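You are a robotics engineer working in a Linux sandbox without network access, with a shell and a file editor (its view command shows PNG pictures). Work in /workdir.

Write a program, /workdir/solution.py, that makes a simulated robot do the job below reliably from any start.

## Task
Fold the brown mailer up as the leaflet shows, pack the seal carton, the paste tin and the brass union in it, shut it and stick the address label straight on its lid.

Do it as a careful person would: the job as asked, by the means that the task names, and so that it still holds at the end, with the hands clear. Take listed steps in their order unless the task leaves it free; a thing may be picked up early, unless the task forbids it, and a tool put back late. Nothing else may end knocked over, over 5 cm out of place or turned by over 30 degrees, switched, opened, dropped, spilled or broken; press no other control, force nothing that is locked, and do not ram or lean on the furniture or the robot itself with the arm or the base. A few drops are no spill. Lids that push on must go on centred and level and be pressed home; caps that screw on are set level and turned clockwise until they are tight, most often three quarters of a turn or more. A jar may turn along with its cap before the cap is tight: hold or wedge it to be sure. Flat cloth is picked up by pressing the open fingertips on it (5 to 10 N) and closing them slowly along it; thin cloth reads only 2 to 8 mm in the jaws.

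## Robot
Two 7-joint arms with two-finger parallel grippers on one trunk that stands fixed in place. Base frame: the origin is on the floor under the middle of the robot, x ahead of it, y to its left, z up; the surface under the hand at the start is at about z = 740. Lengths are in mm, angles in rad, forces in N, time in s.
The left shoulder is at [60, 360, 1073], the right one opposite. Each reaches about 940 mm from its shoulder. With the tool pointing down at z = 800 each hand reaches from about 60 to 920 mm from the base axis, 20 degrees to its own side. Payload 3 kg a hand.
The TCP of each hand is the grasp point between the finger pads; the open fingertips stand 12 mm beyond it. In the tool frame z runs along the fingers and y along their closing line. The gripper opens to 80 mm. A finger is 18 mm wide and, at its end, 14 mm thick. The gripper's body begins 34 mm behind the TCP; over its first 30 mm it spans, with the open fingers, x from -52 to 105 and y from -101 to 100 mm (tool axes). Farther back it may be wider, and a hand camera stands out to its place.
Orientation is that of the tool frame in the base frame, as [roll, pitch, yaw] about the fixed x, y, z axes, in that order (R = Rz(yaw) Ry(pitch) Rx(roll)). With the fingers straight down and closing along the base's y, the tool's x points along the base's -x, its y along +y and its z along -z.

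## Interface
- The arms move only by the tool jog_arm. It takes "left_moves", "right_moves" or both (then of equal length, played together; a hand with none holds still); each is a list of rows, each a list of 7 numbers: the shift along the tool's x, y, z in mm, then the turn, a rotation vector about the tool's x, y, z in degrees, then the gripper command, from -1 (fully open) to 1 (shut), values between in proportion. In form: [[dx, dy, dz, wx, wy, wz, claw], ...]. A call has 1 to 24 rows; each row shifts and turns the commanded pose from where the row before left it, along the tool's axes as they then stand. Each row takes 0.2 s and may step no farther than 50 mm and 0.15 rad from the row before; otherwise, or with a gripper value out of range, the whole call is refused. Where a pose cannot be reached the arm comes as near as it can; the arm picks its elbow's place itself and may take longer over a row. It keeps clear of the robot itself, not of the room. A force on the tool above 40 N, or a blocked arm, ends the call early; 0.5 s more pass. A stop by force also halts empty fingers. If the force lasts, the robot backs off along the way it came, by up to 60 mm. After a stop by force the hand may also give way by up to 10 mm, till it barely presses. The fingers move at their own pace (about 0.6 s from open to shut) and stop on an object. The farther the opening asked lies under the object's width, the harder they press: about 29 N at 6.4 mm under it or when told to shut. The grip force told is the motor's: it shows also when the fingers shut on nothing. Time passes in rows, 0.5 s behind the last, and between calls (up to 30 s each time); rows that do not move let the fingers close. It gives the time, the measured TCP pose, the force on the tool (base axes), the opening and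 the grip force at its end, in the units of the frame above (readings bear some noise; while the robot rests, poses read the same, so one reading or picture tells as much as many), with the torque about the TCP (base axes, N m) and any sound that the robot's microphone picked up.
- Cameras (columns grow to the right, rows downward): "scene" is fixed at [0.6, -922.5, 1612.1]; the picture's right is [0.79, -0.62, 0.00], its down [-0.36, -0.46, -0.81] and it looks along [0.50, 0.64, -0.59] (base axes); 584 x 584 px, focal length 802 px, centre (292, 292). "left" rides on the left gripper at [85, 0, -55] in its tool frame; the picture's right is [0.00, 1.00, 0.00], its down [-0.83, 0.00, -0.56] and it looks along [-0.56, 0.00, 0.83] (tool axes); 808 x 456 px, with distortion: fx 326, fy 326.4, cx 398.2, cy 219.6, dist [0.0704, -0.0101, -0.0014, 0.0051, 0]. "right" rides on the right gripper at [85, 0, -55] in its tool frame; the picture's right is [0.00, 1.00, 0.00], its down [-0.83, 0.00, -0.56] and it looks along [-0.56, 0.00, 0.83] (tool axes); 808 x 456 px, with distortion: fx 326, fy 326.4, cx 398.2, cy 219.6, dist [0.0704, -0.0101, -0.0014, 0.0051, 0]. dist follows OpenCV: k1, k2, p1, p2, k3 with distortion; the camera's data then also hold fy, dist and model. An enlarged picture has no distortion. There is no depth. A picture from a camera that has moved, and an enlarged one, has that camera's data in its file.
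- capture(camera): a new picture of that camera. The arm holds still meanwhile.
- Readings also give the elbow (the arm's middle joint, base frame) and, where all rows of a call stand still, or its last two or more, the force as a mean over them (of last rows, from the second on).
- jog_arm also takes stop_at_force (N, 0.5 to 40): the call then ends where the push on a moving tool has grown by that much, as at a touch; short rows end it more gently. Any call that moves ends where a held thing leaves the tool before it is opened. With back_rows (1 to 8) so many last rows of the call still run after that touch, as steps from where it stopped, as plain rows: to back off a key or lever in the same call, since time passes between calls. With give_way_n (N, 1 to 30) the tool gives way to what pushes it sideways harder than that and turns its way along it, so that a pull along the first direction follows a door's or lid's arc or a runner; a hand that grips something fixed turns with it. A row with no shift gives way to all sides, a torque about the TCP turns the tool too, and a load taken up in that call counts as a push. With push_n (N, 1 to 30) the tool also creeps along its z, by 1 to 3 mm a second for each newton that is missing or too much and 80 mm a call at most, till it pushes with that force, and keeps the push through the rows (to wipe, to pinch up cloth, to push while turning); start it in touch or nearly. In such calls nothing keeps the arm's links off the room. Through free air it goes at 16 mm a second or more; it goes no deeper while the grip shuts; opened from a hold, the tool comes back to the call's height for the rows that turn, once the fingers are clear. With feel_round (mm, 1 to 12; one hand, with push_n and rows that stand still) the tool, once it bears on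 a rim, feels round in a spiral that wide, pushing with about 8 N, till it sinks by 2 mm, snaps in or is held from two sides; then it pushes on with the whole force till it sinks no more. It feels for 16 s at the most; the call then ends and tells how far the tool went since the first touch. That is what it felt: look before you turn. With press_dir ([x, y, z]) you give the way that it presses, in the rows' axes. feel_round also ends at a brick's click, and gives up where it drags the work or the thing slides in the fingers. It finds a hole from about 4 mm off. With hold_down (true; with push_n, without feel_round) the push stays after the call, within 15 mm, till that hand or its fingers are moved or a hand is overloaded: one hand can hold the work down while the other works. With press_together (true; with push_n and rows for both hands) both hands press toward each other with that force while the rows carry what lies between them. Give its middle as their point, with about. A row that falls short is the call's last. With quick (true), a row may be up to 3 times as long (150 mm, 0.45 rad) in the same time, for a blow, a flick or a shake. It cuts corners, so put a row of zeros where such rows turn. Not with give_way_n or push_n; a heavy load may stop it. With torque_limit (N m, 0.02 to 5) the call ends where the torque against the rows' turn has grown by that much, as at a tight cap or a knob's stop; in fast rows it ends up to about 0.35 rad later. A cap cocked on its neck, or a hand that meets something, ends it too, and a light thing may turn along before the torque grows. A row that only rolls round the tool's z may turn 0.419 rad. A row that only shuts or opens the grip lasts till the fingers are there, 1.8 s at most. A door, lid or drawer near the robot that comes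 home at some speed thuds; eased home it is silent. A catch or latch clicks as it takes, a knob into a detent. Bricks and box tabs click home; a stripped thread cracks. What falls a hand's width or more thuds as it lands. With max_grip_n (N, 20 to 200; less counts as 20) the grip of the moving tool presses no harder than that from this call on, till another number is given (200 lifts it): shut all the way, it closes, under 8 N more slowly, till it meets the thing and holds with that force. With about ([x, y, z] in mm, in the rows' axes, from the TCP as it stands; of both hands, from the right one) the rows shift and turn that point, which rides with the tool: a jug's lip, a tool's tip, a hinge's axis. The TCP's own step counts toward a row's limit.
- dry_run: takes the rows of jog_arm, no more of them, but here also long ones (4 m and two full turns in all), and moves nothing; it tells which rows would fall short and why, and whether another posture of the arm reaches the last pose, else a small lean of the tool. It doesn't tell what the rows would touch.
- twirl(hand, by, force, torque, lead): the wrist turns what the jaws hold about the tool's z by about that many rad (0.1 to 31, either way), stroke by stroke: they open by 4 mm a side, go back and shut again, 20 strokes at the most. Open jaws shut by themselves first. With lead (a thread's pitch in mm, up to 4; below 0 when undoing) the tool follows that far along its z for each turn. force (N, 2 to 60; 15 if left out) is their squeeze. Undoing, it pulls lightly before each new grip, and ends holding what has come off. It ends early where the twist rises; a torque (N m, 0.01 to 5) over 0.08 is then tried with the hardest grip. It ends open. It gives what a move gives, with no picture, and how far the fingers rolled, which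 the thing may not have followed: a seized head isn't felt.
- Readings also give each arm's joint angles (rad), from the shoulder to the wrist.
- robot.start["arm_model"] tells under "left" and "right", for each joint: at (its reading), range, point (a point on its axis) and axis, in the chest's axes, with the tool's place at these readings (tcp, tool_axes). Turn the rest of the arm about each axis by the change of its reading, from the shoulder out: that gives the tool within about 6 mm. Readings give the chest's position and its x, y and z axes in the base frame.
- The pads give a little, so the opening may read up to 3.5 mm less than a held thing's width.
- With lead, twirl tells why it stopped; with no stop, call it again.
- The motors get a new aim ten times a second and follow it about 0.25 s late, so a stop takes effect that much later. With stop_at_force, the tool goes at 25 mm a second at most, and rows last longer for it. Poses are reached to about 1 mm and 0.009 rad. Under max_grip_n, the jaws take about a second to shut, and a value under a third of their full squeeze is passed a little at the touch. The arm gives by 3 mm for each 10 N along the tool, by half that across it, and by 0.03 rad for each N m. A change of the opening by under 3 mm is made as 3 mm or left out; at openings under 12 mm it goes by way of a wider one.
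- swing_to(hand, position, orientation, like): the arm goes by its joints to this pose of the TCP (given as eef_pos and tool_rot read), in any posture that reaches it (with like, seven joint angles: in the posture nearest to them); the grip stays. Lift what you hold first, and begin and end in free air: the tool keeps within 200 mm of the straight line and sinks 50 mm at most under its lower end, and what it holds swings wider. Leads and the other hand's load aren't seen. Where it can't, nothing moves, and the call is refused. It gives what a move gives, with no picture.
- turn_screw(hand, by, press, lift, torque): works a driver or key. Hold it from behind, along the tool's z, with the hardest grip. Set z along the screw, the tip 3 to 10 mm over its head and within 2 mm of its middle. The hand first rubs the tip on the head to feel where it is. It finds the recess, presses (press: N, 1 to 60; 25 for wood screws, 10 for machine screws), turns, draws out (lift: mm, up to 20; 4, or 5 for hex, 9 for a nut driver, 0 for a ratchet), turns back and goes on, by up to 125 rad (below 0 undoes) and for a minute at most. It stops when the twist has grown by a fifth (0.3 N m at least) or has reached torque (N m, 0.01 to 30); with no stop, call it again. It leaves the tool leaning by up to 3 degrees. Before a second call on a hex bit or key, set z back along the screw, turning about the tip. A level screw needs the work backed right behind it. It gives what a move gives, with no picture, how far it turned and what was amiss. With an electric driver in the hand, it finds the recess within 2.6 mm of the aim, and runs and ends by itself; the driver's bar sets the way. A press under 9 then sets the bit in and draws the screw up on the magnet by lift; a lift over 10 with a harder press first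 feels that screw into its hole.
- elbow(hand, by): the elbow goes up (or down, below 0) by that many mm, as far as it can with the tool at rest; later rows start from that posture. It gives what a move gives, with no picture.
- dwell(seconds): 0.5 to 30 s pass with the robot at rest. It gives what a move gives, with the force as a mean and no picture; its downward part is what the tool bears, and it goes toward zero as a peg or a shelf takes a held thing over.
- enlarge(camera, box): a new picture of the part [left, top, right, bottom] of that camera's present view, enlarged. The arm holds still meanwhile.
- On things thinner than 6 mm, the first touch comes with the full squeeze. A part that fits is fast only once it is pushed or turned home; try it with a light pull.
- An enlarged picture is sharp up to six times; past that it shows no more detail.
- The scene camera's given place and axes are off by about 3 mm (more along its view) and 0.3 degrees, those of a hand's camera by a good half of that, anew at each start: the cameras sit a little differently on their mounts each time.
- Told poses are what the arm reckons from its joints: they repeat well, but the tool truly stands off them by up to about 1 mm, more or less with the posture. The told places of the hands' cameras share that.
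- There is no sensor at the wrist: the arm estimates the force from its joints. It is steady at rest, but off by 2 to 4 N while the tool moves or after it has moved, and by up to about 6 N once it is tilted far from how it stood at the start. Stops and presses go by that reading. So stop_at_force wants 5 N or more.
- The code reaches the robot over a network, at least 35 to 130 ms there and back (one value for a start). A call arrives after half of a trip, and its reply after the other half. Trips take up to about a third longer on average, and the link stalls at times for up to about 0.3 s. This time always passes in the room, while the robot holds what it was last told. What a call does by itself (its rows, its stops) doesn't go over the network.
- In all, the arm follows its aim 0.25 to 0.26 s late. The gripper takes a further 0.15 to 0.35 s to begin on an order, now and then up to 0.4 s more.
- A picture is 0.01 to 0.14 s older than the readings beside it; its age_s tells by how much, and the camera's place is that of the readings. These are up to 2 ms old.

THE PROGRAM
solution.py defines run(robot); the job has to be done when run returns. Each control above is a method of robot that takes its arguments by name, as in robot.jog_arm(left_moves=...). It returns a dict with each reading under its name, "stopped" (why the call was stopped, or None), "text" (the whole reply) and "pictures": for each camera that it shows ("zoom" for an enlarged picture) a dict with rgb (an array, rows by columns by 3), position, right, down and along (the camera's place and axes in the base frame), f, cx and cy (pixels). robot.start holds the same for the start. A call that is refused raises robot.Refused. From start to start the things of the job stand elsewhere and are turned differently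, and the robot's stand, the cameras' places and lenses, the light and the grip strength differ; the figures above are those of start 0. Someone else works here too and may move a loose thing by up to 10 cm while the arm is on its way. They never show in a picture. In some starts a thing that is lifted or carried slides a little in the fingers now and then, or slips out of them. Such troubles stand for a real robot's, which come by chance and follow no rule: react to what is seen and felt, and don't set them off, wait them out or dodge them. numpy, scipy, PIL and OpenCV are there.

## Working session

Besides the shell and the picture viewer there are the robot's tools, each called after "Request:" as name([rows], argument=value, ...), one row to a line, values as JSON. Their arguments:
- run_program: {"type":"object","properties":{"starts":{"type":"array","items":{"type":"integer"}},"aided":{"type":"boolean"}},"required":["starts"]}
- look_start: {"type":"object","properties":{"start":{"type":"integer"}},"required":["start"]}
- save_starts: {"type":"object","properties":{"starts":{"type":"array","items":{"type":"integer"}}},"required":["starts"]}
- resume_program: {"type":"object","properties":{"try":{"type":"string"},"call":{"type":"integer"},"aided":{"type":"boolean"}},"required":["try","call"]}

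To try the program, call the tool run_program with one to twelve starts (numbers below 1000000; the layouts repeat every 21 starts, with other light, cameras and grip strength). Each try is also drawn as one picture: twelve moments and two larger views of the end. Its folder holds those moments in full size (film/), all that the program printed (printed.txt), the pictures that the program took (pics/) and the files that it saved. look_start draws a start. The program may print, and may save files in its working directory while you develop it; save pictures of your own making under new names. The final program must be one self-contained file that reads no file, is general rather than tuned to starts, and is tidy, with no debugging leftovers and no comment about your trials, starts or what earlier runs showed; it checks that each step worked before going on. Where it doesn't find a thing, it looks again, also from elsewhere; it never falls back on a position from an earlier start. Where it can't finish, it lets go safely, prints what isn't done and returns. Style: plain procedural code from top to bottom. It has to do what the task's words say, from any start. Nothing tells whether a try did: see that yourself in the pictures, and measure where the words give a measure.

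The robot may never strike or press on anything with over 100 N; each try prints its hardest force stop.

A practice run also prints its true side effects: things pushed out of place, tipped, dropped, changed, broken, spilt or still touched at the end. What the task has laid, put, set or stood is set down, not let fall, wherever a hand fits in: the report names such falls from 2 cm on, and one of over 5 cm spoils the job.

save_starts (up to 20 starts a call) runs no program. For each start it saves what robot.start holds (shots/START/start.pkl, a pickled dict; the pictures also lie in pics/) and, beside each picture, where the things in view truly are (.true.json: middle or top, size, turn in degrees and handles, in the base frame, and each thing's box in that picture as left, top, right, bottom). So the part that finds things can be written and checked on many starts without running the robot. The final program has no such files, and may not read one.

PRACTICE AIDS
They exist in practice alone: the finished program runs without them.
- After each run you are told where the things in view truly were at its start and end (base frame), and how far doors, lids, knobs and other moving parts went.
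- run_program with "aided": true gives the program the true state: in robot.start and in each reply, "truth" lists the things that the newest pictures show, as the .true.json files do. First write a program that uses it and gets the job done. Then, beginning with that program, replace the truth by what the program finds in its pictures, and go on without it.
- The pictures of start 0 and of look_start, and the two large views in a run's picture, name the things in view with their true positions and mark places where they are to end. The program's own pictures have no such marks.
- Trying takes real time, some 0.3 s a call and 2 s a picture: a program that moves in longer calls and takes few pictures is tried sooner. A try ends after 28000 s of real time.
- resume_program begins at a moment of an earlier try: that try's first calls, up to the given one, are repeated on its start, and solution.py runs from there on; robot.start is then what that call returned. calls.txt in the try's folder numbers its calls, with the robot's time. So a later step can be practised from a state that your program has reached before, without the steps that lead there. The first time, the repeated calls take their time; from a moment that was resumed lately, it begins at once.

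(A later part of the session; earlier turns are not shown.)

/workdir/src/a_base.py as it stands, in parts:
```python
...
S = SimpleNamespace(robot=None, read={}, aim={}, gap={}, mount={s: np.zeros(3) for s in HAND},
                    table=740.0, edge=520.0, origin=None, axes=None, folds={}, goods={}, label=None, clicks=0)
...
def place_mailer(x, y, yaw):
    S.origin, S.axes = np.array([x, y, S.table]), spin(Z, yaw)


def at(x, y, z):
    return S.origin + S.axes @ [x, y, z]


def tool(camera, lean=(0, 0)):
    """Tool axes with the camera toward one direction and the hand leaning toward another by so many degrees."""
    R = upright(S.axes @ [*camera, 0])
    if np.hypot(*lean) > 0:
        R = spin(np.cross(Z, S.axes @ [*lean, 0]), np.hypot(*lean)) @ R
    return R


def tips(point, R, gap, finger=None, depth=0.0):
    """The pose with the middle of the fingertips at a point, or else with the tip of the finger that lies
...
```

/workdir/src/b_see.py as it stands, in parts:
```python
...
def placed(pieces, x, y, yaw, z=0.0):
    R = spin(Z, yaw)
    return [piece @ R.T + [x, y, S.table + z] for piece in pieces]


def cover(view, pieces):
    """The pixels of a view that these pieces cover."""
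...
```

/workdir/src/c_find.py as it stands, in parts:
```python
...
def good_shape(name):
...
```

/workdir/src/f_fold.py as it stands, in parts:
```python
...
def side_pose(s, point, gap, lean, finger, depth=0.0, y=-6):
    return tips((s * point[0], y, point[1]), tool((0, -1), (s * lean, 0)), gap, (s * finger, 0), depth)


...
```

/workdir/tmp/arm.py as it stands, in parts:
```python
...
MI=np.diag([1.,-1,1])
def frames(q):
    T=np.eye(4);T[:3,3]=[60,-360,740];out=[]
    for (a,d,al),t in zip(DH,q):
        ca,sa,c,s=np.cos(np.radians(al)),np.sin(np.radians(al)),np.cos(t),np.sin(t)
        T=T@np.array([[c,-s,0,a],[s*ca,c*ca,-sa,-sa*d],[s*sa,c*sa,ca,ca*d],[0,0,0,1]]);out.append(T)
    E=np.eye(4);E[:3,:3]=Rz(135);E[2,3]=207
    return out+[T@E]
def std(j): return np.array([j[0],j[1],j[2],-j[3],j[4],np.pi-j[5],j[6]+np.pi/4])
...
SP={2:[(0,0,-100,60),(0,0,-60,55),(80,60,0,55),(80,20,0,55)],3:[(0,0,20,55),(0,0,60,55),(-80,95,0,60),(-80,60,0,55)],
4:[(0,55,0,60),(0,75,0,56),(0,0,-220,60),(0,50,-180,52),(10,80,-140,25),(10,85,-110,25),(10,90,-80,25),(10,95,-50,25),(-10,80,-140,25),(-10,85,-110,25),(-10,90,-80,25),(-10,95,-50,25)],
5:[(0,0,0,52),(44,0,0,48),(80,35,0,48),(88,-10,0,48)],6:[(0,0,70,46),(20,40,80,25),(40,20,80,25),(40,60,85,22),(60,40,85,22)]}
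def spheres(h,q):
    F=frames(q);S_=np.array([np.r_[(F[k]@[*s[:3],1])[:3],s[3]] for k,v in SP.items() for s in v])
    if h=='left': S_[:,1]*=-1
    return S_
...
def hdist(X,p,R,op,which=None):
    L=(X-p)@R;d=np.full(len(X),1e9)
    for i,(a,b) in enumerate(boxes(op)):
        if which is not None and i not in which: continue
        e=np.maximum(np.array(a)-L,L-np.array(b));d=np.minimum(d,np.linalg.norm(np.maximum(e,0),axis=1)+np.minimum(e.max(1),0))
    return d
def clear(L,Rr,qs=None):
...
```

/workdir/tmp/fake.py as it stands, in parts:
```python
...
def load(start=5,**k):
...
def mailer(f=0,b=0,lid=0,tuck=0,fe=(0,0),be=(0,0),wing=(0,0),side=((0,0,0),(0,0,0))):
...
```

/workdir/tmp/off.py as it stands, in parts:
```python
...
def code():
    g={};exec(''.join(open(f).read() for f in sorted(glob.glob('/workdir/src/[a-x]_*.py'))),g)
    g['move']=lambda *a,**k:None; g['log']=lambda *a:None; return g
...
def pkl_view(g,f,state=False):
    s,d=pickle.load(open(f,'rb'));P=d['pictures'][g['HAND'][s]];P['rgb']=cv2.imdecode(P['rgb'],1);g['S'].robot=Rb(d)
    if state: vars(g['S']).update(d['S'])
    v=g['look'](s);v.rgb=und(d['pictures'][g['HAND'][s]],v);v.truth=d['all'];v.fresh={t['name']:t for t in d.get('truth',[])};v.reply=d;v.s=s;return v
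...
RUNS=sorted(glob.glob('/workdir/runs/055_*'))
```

View /workdir/tmp/a.png

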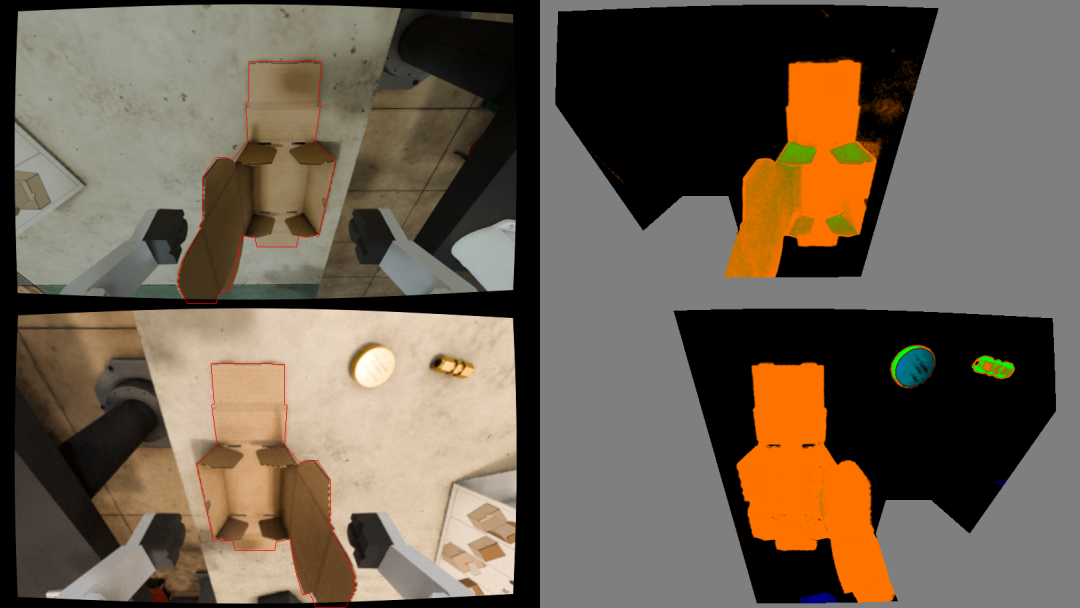

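```bash
cd /workdir/tmp; cat > t7.py <<'E'
from fake import *
import arm
def parts(jl,jr):
    ql,qr=std(jl),std(jr);a,b=spheres('left',ql),spheres('right',qr);lab=[k for k,v in arm.SP.items() for s in v]
    D=np.linalg.norm(a[:,None,:3]-b[None,:,:3],axis=2)-a[:,None,3]-b[None,:,3];i,j=np.unravel_index(D.argmin(),D.shape)
    T=frames(qr)[-1];R=(T[:3,3],T[:3,:3],20);T=frames(ql)[-1];L=(MI@T[:3,3],MI@T[:3,:3]@MI,3)
    h1=hdist(a[:,:3],*R)-a[:,3];h2=hdist(b[:,:3],*L)-b[:,3]
    print('link %.0f (L%d#%d R%d#%d)'%(D.min(),lab[i],i,lab[j],j),'Rhand-L%d %.0f'%(lab[h1.argmin()],h1.min()),'Lhand-R%d %.0f'%(lab[h2.argmin()],h2.min()),a[i].round(),b[j].round())
parts([0.2,0.4,0.1,2.4,1.1,0.4,-2.3],[1.,0.8,-0.3,1.7,0.3,0.7,0.6])
parts([0,0.4,0.3,2.4,1.,0.3,-2.2],[0.9,0.8,-0.1,1.7,0,0.8,0.7])
g,rb=load(5);globals().update({k:v for k,v in g.items() if not k.startswith('__') and k not in('mailer','ik')});place_mailer(560,150,-90)
for s in (1,-1):
  for x,lean,ly in ((52,25,0),(62,25,0),(52,32,0),(62,30,0),(62,30,8),(62,30,-8),(66,33,0)):
    H=(at(-s*x,-53.5,42),tool((-s,0),(-s*lean,ly)),3);out=[]
    for P in (side_pose(s,(62,30),35,0,-1),side_pose(s,(96,24),26,-8,1),tips((s*88,-6,70),tool((0,-1)),6,(s,0),7),tips((s*55,47,192),tool((0,-1)),78,(-s,0),7),tips((s*55,-30,31),tool((0,-1)),78,(-s,0),7),tips((s*55,35,25),tool((0,-1),(0,-25)),78,(-s,0),7)):
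        c=arm.clear(*((H,P) if s>0 else (P,H)));out.append('%d/%d/%d'%(c['link'],c['handlink'],c['hand']))
    print(s,x,lean,ly,out,'low',c['low'])
E
python3 t7.py; cat > v8.py <<'E'
from off import *
g=code();S=g['S'];globals().update({k:v for k,v in g.items() if not k.startswith('__')})
def wg(v):
    red,green,blue=cv2.GaussianBlur(v.rgb.astype(np.float32),(0,0),0.7).transpose(2,0,1)+6
    warm,gold=np.array([red-green,green-blue])/np.clip(green/105,0.35,1)
    bare=v.known&(green>=np.percentile(green[v.known],35));bare&=(warm<=np.percentile(warm[bare],10)+9)
    return warm-np.median(warm[bare]),gold-np.median(gold[bare])
def st(tag,v,P,pc):
    w,o=wg(v);m=(cv2.erode(cover(v,P),np.ones((3,3)))>0)&v.known
    return '%s '%tag+' '.join('%s'%np.percentile((o-k*w)[m],pc).round().astype(int) for k in (0,0.7,1))
for k in (31,32):
    v=pkl_view(g,f'/workdir/runs/064_start15/v{k:03d}.pkl',True);print(st('card',v,placed(mailer({**S.folds,'right front ear':94,'right back ear':94}),563,150.8,-90),(50,90,99)))
for r in RUNS:
    S.edge=430;out=''
    for n,k in (('paste tin',8),('brass union',9),('brown mailer',6)):
        v=pkl_view(g,f'{r}/v{k:03d}.pkl');t=v.truth[n];out+=st(n[:3],v,placed([good_shape(n)] if k>6 else mailer({}),*t['centre'][:2],t['yaw']),(25,50) if k>6 else (50,99))+' | '
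    print(out)
E
python3 v8.py
```

```text
link -5 (L4#8 R4#9) Rhand-L6 44 Lhand-R6 74 [ 485.  204. 1016.   60.] [444. 104. 989.  56.]
link -33 (L4#9 R5#22) Rhand-L6 49 Lhand-R6 27 [ 495.  189. 1031.   56.] [ 512.  127. 1000.   48.]
1 52 25 0 ['30/47/12', '7/44/11', '25/44/12', '69/51/121', '45/64/22', '43/71/25'] low 36
1 62 25 0 ['39/57/15', '14/53/12', '35/48/17', '77/53/127', '54/74/32', '53/80/34'] low 36
1 52 32 0 ['51/60/14', '21/54/11', '45/47/16', '91/45/129', '67/78/29', '72/83/31'] low 27
1 62 30 0 ['53/66/19', '24/60/13', '48/49/21', '92/49/132', '69/84/37', '73/90/39'] low 31
1 62 30 8 ['55/63/15', '25/57/7', '49/49/18', '94/46/128', '71/84/36', '77/86/37'] low 29
1 62 30 -8 ['57/69/25', '27/65/20', '51/49/26', '99/49/130', '73/86/37', '78/93/42'] low 29
1 66 33 0 ['67/76/26', '37/69/18', '61/54/26', '107/54/135', '84/94/45', '90/99/46'] low 25
-1 52 25 0 ['43/47/12', '41/44/12', '48/44/12', '144/98/121', '55/64/22', '49/63/25'] low 36
-1 62 25 0 ['50/57/16', '48/53/12', '55/54/17', '147/106/127', '62/74/32', '57/70/34'] low 36
-1 52 32 0 ['51/60/14', '49/54/12', '55/58/15', '147/113/129', '63/78/29', '58/70/32'] low 27
-1 62 30 0 ['55/66/19', '54/60/13', '59/64/21', '150/116/132', '68/84/37', '63/75/39'] low 31
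-1 62 30 8 ['40/63/16', '42/57/8', '40/61/18', '118/117/128', '58/84/37', '59/79/37'] low 29
-1 62 30 -8 ['86/69/25', '82/65/20', '95/66/26', '183/116/130', '95/86/37', '80/69/42'] low 29
-1 66 33 0 ['62/76/26', '61/69/18', '66/74/26', '153/126/135', '75/94/45', '71/81/46'] low 25
card [22 34 42] [ 5  9 13] [-3 -1  1]
card [18 22 26] [2 5 7] [-5 -2  0]
pas [56 73] [39 53] [32 44] | bra [30 61] [16 39] [10 30] | bro [15 18] [2 5] [-3  0] | 
pas [42 71] [26 52] [19 44] | bra [17 37] [ 6 19] [ 2 12] | bro [14 18] [1 5] [-4  2] | 
pas [64 82] [44 60] [36 50] | bra [45 64] [26 41] [18 31] | bro [15 17] [2 4] [-4 -1] | 
pas [46 70] [30 50] [23 41] | bra [46 59] [27 38] [19 29] | bro [15 18] [3 6] [-3  1] | 
pas [48 58] [30 38] [22 30] | bra [28 45] [14 25] [ 8 17] | bro [14 17] [1 4] [-4  1] | 
pas [46 62] [29 42] [21 33] | bra [44 67] [24 42] [15 32] | bro [13 18] [1 4] [-5 -2] | 
pas [49 76] [33 55] [26 46] | bra [43 59] [25 36] [16 27] | bro [15 18] [2 4] [-4 -1] | 
pas [49 75] [33 55] [26 46] | bra [48 53] [31 35] [23 27] | bro [15 19] [2 6] [-3  1] | 
pas [59 77] [40 55] [32 45] | bra [58 66] [33 40] [23 30] | bro [16 18] [2 4] [-4 -2] | 
pas [57 67] [39 47] [32 38] | bra [19 42] [ 8 24] [ 3 17] | bro [15 18] [1 3] [-4 -1] | 
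pas [72 86] [50 62] [41 52] | bra [48 56] [26 33] [17 23] | bro [18 22] [2 5] [-5 -2] | 
pas [63 76] [45 56] [37 47] | bra [47 55] [28 35] [20 27] | bro [16 20] [2 6] [-3  0] | 
```

```bash
cd /workdir; ls; ls src tmp | head -80; wc -l src/*.py
```

```text
build.sh
dev
go.sh
pics
res.sh
runs
shots
solution.py
src
src_054
src_059
start0
tmp
src:
a_base.py
b_see.py
c_find.py
d_goods.py
e_square.py
f_fold.py
g_shut.py
h_label.py
x_main.py
y_debug.py
z_run.py

tmp:
a.png
arm.py
b.png
call.sh
fake.py
fix055.py
geo.py
hv.py
jt.py
lay.py
mont.py
o0.txt
o1.txt
off.py
rect.py
sc0.png
sc1.png
sc2.png
sc3.png
sub.py
t1.py
t2.py
t3.py
t4.py
t5.py
t6.py
t7.py
v1.py
v10.py
v2.py
v3.py
v4.py
v5.py
v6.py
v7.py
v8.py
v9.py
z_drag.py
z_label.py
  227 src/a_base.py
  171 src/b_see.py
  150 src/c_find.py
  140 src/d_goods.py
   73 src/e_square.py
  267 src/f_fold.py
  126 src/g_shut.py
   67 src/h_label.py
   47 src/x_main.py
   61 src/y_debug.py
    3 src/z_run.py
 1332 total
```

```bash
cd /workdir/src; cat a_base.py b_see.py
```

```text
from contextlib import suppress
from types import SimpleNamespace

import cv2
import numpy as np
from scipy.optimize import minimize
from scipy.spatial.transform import Rotation as Rot

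# Sides are +1 (right) and -1 (left). The mailer's frame has its origin on the table under the middle of
# the bottom panel, x along the long side to the right, y toward the lid and z up.
HAND = {1: "right", -1: "left"}
TIP, THICK, WIDE = 12.3, 14.3, 18.0     # fingertip beyond the TCP, its thickness and its width
NARROW, OPEN = 6.0, 78.0                # jaw openings for pushing with both fingers or with one
HALF = 53.5                             # middle of the bottom to the front and back creases
X, Y, Z = np.eye(3)
FAR, SIDE = 960.0, 525.0                 # how far ahead and to either side the job's things are sought
WORK_X, WORK_Y = 560.0, 150.0           # where the mailer is folded, clear of the feeder
SIZE = {"seal carton": (60, 40), "paste tin": (49, 49), "brass union": (46, 20)}

S = SimpleNamespace(robot=None, read={}, aim={}, gap={}, mount={s: np.zeros(3) for s in HAND},
                    table=740.0, edge=520.0, origin=None, axes=None, folds={}, goods={}, label=None, clicks=0)


class Failed(Exception):
    """A step could not be brought to its end."""


class Stopped(Failed):
    """A move ended early."""


def spin(axis, degrees):
    axis = np.asarray(axis, float)
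    return Rot.from_rotvec(np.radians(degrees) * axis / np.linalg.norm(axis)).as_matrix()


def unit(degrees):
    return np.array([np.cos(np.radians(degrees)), np.sin(np.radians(degrees))])


def heading(v):
    return float(np.degrees(np.arctan2(v[1], v[0])))


def wrap(degrees, period=360.0):
    return (degrees + period / 2) % period - period / 2


# ---------------------------------------------------------------- moving the arms

def note(reply):
    S.read.update({k: v for k, v in reply.items() if k != "pictures"})
    S.clicks += sum(line.count("click") for line in reply.get("text", "").splitlines() if line.startswith("heard"))
    return reply


def measured(s):
    h = HAND[s]
    return np.array(S.read[h + "_eef_pos"], float), Rot.from_euler("xyz", S.read[h + "_tool_rot"]).as_matrix()


def force(s):
    return np.array(S.read[HAND[s] + "_wrist_force"], float)


def opening(s):
    return S.read[HAND[s] + "_opening"]


def claw(gap):
    return float(np.clip(1 - gap / 40, -1, 1))


def move(s, *poses, step=45.0, still=0, **options):
    """Take one hand through poses (point, axes, opening); None keeps a part."""
    p, R = S.aim[s]
    rows = []
    for pose in poses:
        q, Q, gap = (tuple(pose) + (None, None))[:3]
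        q = p if q is None else np.asarray(q, float)
        Q = R if Q is None else Q
        S.gap[s] = S.gap[s] if gap is None else gap
        w = Rot.from_matrix(R.T @ Q).as_rotvec()
        n = max(1, int(np.ceil(max(np.linalg.norm(q - p) / step, np.linalg.norm(w) / 0.14))))
        for _ in range(n):
            rows.append([*map(float, R.T @ (q - p) / n), *map(float, np.degrees(w) / n), claw(S.gap[s])])
            R = R @ Rot.from_rotvec(w / n).as_matrix()
        p, R = q, Q
    rows += [[0.0] * 6 + [claw(S.gap[s])]] * still
    for i in range(0, len(rows), 24):
        reply = note(S.robot.jog_arm(**{HAND[s] + "_moves": rows[i:i + 24]}, **options))
        if reply["stopped"] or "out of reach" in reply["text"]:
            debug_stop(s, reply, p)
            for side in (HAND if reply["stopped"] else [s]):
                S.aim[side] = measured(side)
            raise Stopped(reply["stopped"] or "the %s hand did not reach its pose" % HAND[s])
    S.aim[s] = p, R


def jaws(s, gap):
    return move(s, (None, None, gap), still=3)


def bite(s, thinnest, thickest):
    """Shut the jaws, and make sure by their opening that they hold what they should."""
    move(s, (None, None, 0), still=5)
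    log("bite", opening(s))
    if not thinnest <= opening(s) <= thickest:
        raise Stopped("the %s hand missed its grip" % HAND[s])


def wait(seconds):
    note(S.robot.dwell(seconds=seconds))


def press(s, newtons, hold=False):
    """Creep along the fingers till they push with this force; with hold the push stays on."""
    for last in (False, False, True):
        try:
            return move(s, still=6, push_n=newtons, **({"hold_down": True} if hold else {}))
        except Stopped:
            if last:
                raise


def back_off(s, distance=40.0):
    """Draw the hand back along its fingers, and take its aim from where it then stands."""
    p, R = S.aim[s]
    move(s, (p - distance * R[:, 2],), step=20, still=1)
    S.aim[s] = measured(s)


def upright(camera):
    """Fingers straight down, with the hand's camera toward this direction of the base frame."""
    x = np.array([camera[0], camera[1], 0.0]) / np.hypot(camera[0], camera[1])
    return np.column_stack([x, np.cross(-Z, x), -Z])


def tilt_of(R):
    axis = np.cross(-Z, R[:, 2])
    return axis / max(np.linalg.norm(axis), 1e-9) * np.arccos(np.clip(-R[2, 2], -1, 1))


def travel(s, pose):
    """Go straight to a pose in free air. The wrist turns by way of the outward side, clear of its stop."""
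    (p, R), (q, Q) = S.aim[s], pose[:2]
    tilts = [tilt_of(A) for A in (R, Q)]
    turns = [(s * (heading(Rot.from_rotvec(-t).apply(A[:, 0])) - 180) + 75) % 360 - 75
             for t, A in zip(tilts, (R, Q))]
    n = int(abs(turns[1] - turns[0]) // 30) + 1
    way = [(p + (q - p) * u, Rot.from_rotvec(tilts[0] + (tilts[1] - tilts[0]) * u).as_matrix()
            @ upright(unit(180 + s * (turns[0] + (turns[1] - turns[0]) * u))), *pose[2:])
           for u in np.arange(1, n + 1) / n]
    return move(s, *way)


def swing(s, pose):
    """Go by the joints to a pose in free air, in the arm's easy posture; this unwinds shoulder and wrist."""
    with suppress(S.robot.Refused):
        note(S.robot.swing_to(hand=HAND[s], position=pose[0].tolist(), like=[0.3, 0.1, 0.0, 2.3, 0.0, 0.9, -1.3],
                              orientation=Rot.from_matrix(pose[1]).as_euler("xyz").tolist()))
        S.aim[s] = measured(s)


# ---------------------------------------------------------------- poses in the mailer's frame

def place_mailer(x, y, yaw):
    S.origin, S.axes = np.array([x, y, S.table]), spin(Z, yaw)


def at(x, y, z):
    return S.origin + S.axes @ [x, y, z]


def tool(camera, lean=(0, 0)):
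    """Tool axes with the camera toward one direction and the hand leaning toward another by so many degrees."""
    R = upright(S.axes @ [*camera, 0])
    if np.hypot(*lean) > 0:
        R = spin(np.cross(Z, S.axes @ [*lean, 0]), np.hypot(*lean)) @ R
    return R


def tips(point, R, gap, finger=None, depth=0.0):
    """The pose with the middle of the fingertips at a point, or else with the tip of the finger that lies
    toward a given direction there, at some depth behind its pad."""
    p = at(*point) - TIP * R[:, 2]
    if finger is not None:
        p = p - R[:, 1] * np.sign(R[:, 1] @ S.axes @ [*finger, 0]) * (gap / 2 + depth)
    return p, R, gap


def swung(pose, pivot, axis, degrees):
    """A pose turned about an axis of the mailer's frame."""
    T, c = spin(S.axes @ axis, degrees), at(*pivot)
    return (c + T @ (pose[0] - c), T @ pose[1], *pose[2:])


def drawn_back(pose, distance):
    return (pose[0] - distance * pose[1][:, 2], *pose[1:])


def rise(s, height):
    """Bring a hand straight up, if it is lower than this over the table."""
    move(s, (np.append(S.aim[s][0][:2], max(S.aim[s][0][2], S.table + height)),))


def aside(s, R=None, gap=None):
    """Bring a hand to its waiting place beside the mailer and turn it there."""
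    rise(s, 130)
    y = -s * (max(-s * S.origin[1], -s * WORK_Y) + 290)
    travel(s, (np.array([S.origin[0], y, S.table + 130]), S.aim[s][1] if R is None else R, gap))


def free_hands():
    """After a move that ended early: let go of the card, draw both hands back and bring them aside."""
    for s in HAND:
        with suppress(Stopped):
            jaws(s, max(S.gap[s], 30))
    for s in 2 * sorted(HAND, key=lambda s: -S.aim[s][0][2]):
        with suppress(Stopped):
            if S.aim[s][0][2] < S.table + 110:
                back_off(s, 60)
        with suppress(Stopped):
            aside(s)
    for s in HAND:
        if S.aim[s][0][2] > S.table + 90:
            swing(s, (np.array([WORK_X, WORK_Y - s * 330, S.table + 230]), upright((0, -s))))


# ---------------------------------------------------------------- seeing
# A thing is a list of convex pieces. It is found by moving its outline over the pictures till it covers as
# many pixels of its colour, and as few others, as it can.

def block(x, y, z):
    return np.array([(a, b, c) for a in x for b in y for c in z], float)


def prism(outline, low, high):
    return np.array([(x, y, z) for x, y in outline for z in (low, high)], float)


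def placed(pieces, x, y, yaw, z=0.0):
    R = spin(Z, yaw)
    return [piece @ R.T + [x, y, S.table + z] for piece in pieces]


def cover(view, pieces):
    """The pixels of a view that these pieces cover."""
    mask = np.zeros(view.shape, np.uint8)
    for piece in pieces:
        q = (piece - view.position) @ view.lens
        if q[:, 2].max() > 20:
            u = np.clip(q[:, :2] / np.maximum(q[:, 2:], 20) * view.focal + view.centre, -8000, 8000)
            cv2.fillConvexPoly(mask, cv2.convexHull((u * 16).astype(np.int32)), 1, shift=4)
    return mask


def robot_pieces(s):
    """What can hide things from a hand's camera: its own fingers, and the other hand with its forearm."""
    def fingers(side):
        half = opening(side) / 2
        return [prism([(-12, k * (half - 3)), (12, k * (half - 3))], 14, 14).tolist()
                + block((-12, 12), (k * (half - 3), k * (half + 17)), (-8, 14)).tolist()
                + block((-14, 14), (k * half, k * (half + 34)), (-36,)).tolist() for k in (1, -1)]

    (p, R), (q, Q) = measured(s), measured(-s)
    cube = block(*[(-1, 1)] * 3)
    hand = [block((-56, 25), (-105, 105), (-32, -110)), block((0, 114), (-18, 18), (-45, -110)),
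            block((-60, 60), (-60, 60), (-110, -280))]
    forearm = np.vstack([q - 212 * Q[:, 2] + 95 * cube, S.read[HAND[-s] + "_elbow"] + 80 * cube])
    return ([np.array(piece) @ R.T + p for piece in fingers(s)]
            + [np.array(piece) @ Q.T + q for piece in fingers(-s) + hand] + [forearm])


def rate(value, low, high):
    return np.clip(2 * (value - low) / (high - low) - 1, -1, 1).astype(np.float32)


def look(s):
    """A picture from a hand's camera, with each pixel rated from -1 to 1 for the colours of the job."""
    move(s, still=1)
    shot = note(S.robot.capture(camera=HAND[s]))["pictures"][HAND[s]]
    focal = np.array([shot["f"], shot.get("fy", shot["f"])])
    centre = np.array([shot["cx"], shot["cy"]]) - 0.5
    matrix = np.array([[focal[0], 0, centre[0]], [0, focal[1], centre[1]], [0, 0, 1]])
    rgb = np.dstack([shot["rgb"], np.ones(shot["rgb"].shape[:2])]).astype(np.float32)
    rgb = cv2.undistort(rgb, matrix, np.array(shot.get("dist", np.zeros(5)), float))
    view = SimpleNamespace(shape=rgb.shape[:2], focal=focal, centre=centre,
                           position=shot["position"] + measured(s)[1] @ S.mount[s],
                           lens=np.column_stack([shot["right"], shot["down"], shot["along"]]))
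    rows, columns = np.indices(view.shape)
    rays = np.dstack([(columns - centre[0]) / focal[0], (rows - centre[1]) / focal[1], np.ones(view.shape)])
    rays = rays @ view.lens.T
    reach = (view.position[2] - S.table) / np.maximum(-rays[..., 2], 1e-3)
    view.ground = view.position[:2] + rays[..., :2] * reach[..., None]
    view.clear = (rgb[..., 3] > 0.99) & (cover(view, robot_pieces(s)) == 0)
    x, y = view.ground[..., 0], view.ground[..., 1]
    view.known = view.clear & (x > S.edge + 4) & (x < FAR) & (np.abs(y) < SIDE)

    red, green, blue = cv2.GaussianBlur(rgb[..., :3], (0, 0), 0.7).transpose(2, 0, 1) + 6
    warm, gold = np.array([red - green, green - blue]) / np.clip(green / 105, 0.35, 1)
    bare = view.known & (green >= np.percentile(green[view.known], 35))
    bare &= (warm <= np.percentile(warm[bare], 10) + 9)
    warm, gold = warm - np.median(warm[bare]), gold - np.median(gold[bare])
    view.light = np.log(green / np.median(green[bare]))
    brown = min(np.median(np.append(warm[view.known & (warm > 8)], 20)), 24)
    card, yellow, glare = rate(warm, 0.25 * brown, 0.68 * brown), rate(gold, 24, 52), rate(view.light, 0.08, 0.2)
    view.rated = {"card": np.minimum(card, -yellow),
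                  "blue": np.maximum(rate(-warm - gold, 15, 55), glare / 2 - 0.5),
                  "yellow": np.maximum(yellow, np.maximum(card, glare) * 0.45 - 0.55),
                  "dark": np.maximum(rate(view.light, -0.8, -1.3),
                                     np.minimum(rate(view.light, -0.1, -0.3), rate(-warm - gold, 6, 20))),
                  "white": rate(view.light, -0.38, -0.02)}
    view.rated["brass"] = view.rated["yellow"]
    view.rated["paper"] = np.minimum(view.rated["white"], -card)
    view.rated = {colour: rated * view.known for colour, rated in view.rated.items()}
    return view


def score(views, colour, pieces):
    masks = [cover(view, pieces) for view in views]
    return sum(cv2.mean(view.rated[colour], mask)[0] * cv2.countNonZero(mask) for view, mask in zip(views, masks))


def match(views, colour, pieces):
    """How much of what these pieces cover has their colour, from -1 to 1."""
    seen = sum(np.count_nonzero(cover(view, pieces) & view.known) for view in views)
    return score(views, colour, pieces) / (seen + 30)


def fit(merit, guesses, steps, tries=4):
    """The numbers with the highest merit, sought from the best few of some guesses."""
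    def misfit(numbers):
        return -merit(*numbers)

    def refined(numbers, size):
        simplex = np.vstack([numbers, numbers + size * np.diag(steps)])
        return minimize(misfit, numbers, method="Nelder-Mead",
                        options={"initial_simplex": simplex, "xatol": 0.15, "fatol": 5, "maxfev": 70 * len(steps)}).x

    best = min((refined(guess, 1.0) for guess in sorted(np.array(guesses, float), key=misfit)[:tries]), key=misfit)
    return refined(best, -0.4)


def calibrate(s, view):
    """Measure how far a hand's camera sits off its told place, by where it sees the black finger pads."""
    (p, R), half = measured(s), opening(s) / 2
    view.rated["pad"] = rate(view.light, -0.3, -0.8)
    profile = [(-8.2, -5), (10, -5), (-8.2, 8.7), (10, 8.7), (-3, 12.2), (3, 12.2)]
    pads = [np.array([(x, k * y, z) for x, z in profile for y in (half, half + 8.7)]) for k in (1, -1)]
    S.mount[s] += fit(lambda *shift: score([view], "pad", [(pad - shift) @ R.T + p for pad in pads]),
                      [(0, 0, 0)], (2, 2, 2))


def patches(views, colour, height, count):
    """Where the largest patches of a colour lie, taken at some height over the table."""
    found = []
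    for view in views:
        mask = cv2.morphologyEx((view.rated[colour] > 0.2).astype(np.uint8), cv2.MORPH_OPEN, np.ones((3, 3)))
        _, labels, stats, _ = cv2.connectedComponentsWithStats(mask)
        for k in 1 + np.argsort(-stats[1:, cv2.CC_STAT_AREA])[:count]:
            ground = view.ground[labels == k]
            spot = (ground.min(0) + ground.max(0)) / 2
            found.append(spot + (view.position[:2] - spot) * height / (view.position[2] - S.table))
    return found


def mailer(folds):
    """The mailer's panels in its own frame, with its creases at these angles. The bottom's own angle is how
    far the mailer has rocked back onto its lid."""
    def both(*half):
        return [*half, *[(-x, y) for x, y in half]]

    panels = [("bottom", None, (0, -1), -HALF, both((93.3, -HALF), (93.3, HALF))),
              ("front", "bottom", (0, -1), HALF, both((90, -HALF), (90, -112.5))),
              ("back", "bottom", (0, 1), HALF, both((90, HALF), (90, 111.8))),
              ("lid", "back", (0, 1), 111.8, both((82, 111.8), (82, 215.2))),
              ("tuck", "lid", (0, 1), 215.2, both((77, 215.2), (77, 249), (71, 260.5), (59, 266.5)))]
    ear = np.array([(90, 56.5), (90, 109.5), (114, 108), (139.5, 94), (139.5, 58)])
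    wing = np.array([(82, 114), (82, 208.5), (131, 191), (131, 157), (115, 135), (105, 124), (95, 117)])
    for s, side in HAND.items():
        def strip(*corners):
            return [(s * x, k * y) for x, y in corners for k in (1, -1)]

        panels += [(side + " front ear", "front", (s, 0), 90, ear * (s, -1)),
                   (side + " back ear", "back", (s, 0), 90, ear * (s, 1)),
                   (side + " wing", "lid", (s, 0), 82, wing * (s, 1)),
                   (side + " outer", "bottom", (s, 0), 93.3, strip((93.3, 55), (151.2, 55))),
                   (side + " top", side + " outer", (s, 0), 151.2, strip((151.2, 55), (158.1, 55))),
                   (side + " inner", side + " top", (s, 0), 158.1, strip((158.1, 51), (215.5, 48)))]
    frames, pieces = {None: (np.eye(3), np.zeros(3))}, []
    for name, parent, (x, y), distance, outline in panels:
        R, shift = frames[parent]
        T = spin((y, -x, 0), folds[name]) if name in folds else np.eye(3)
        crease = np.array([x * distance, y * distance, 1.5])
        frames[name] = R, shift = R @ T, shift + R @ (crease - T @ crease)
        pieces.append(prism(outline, 0, 3) @ R.T + shift)
    return pieces
```

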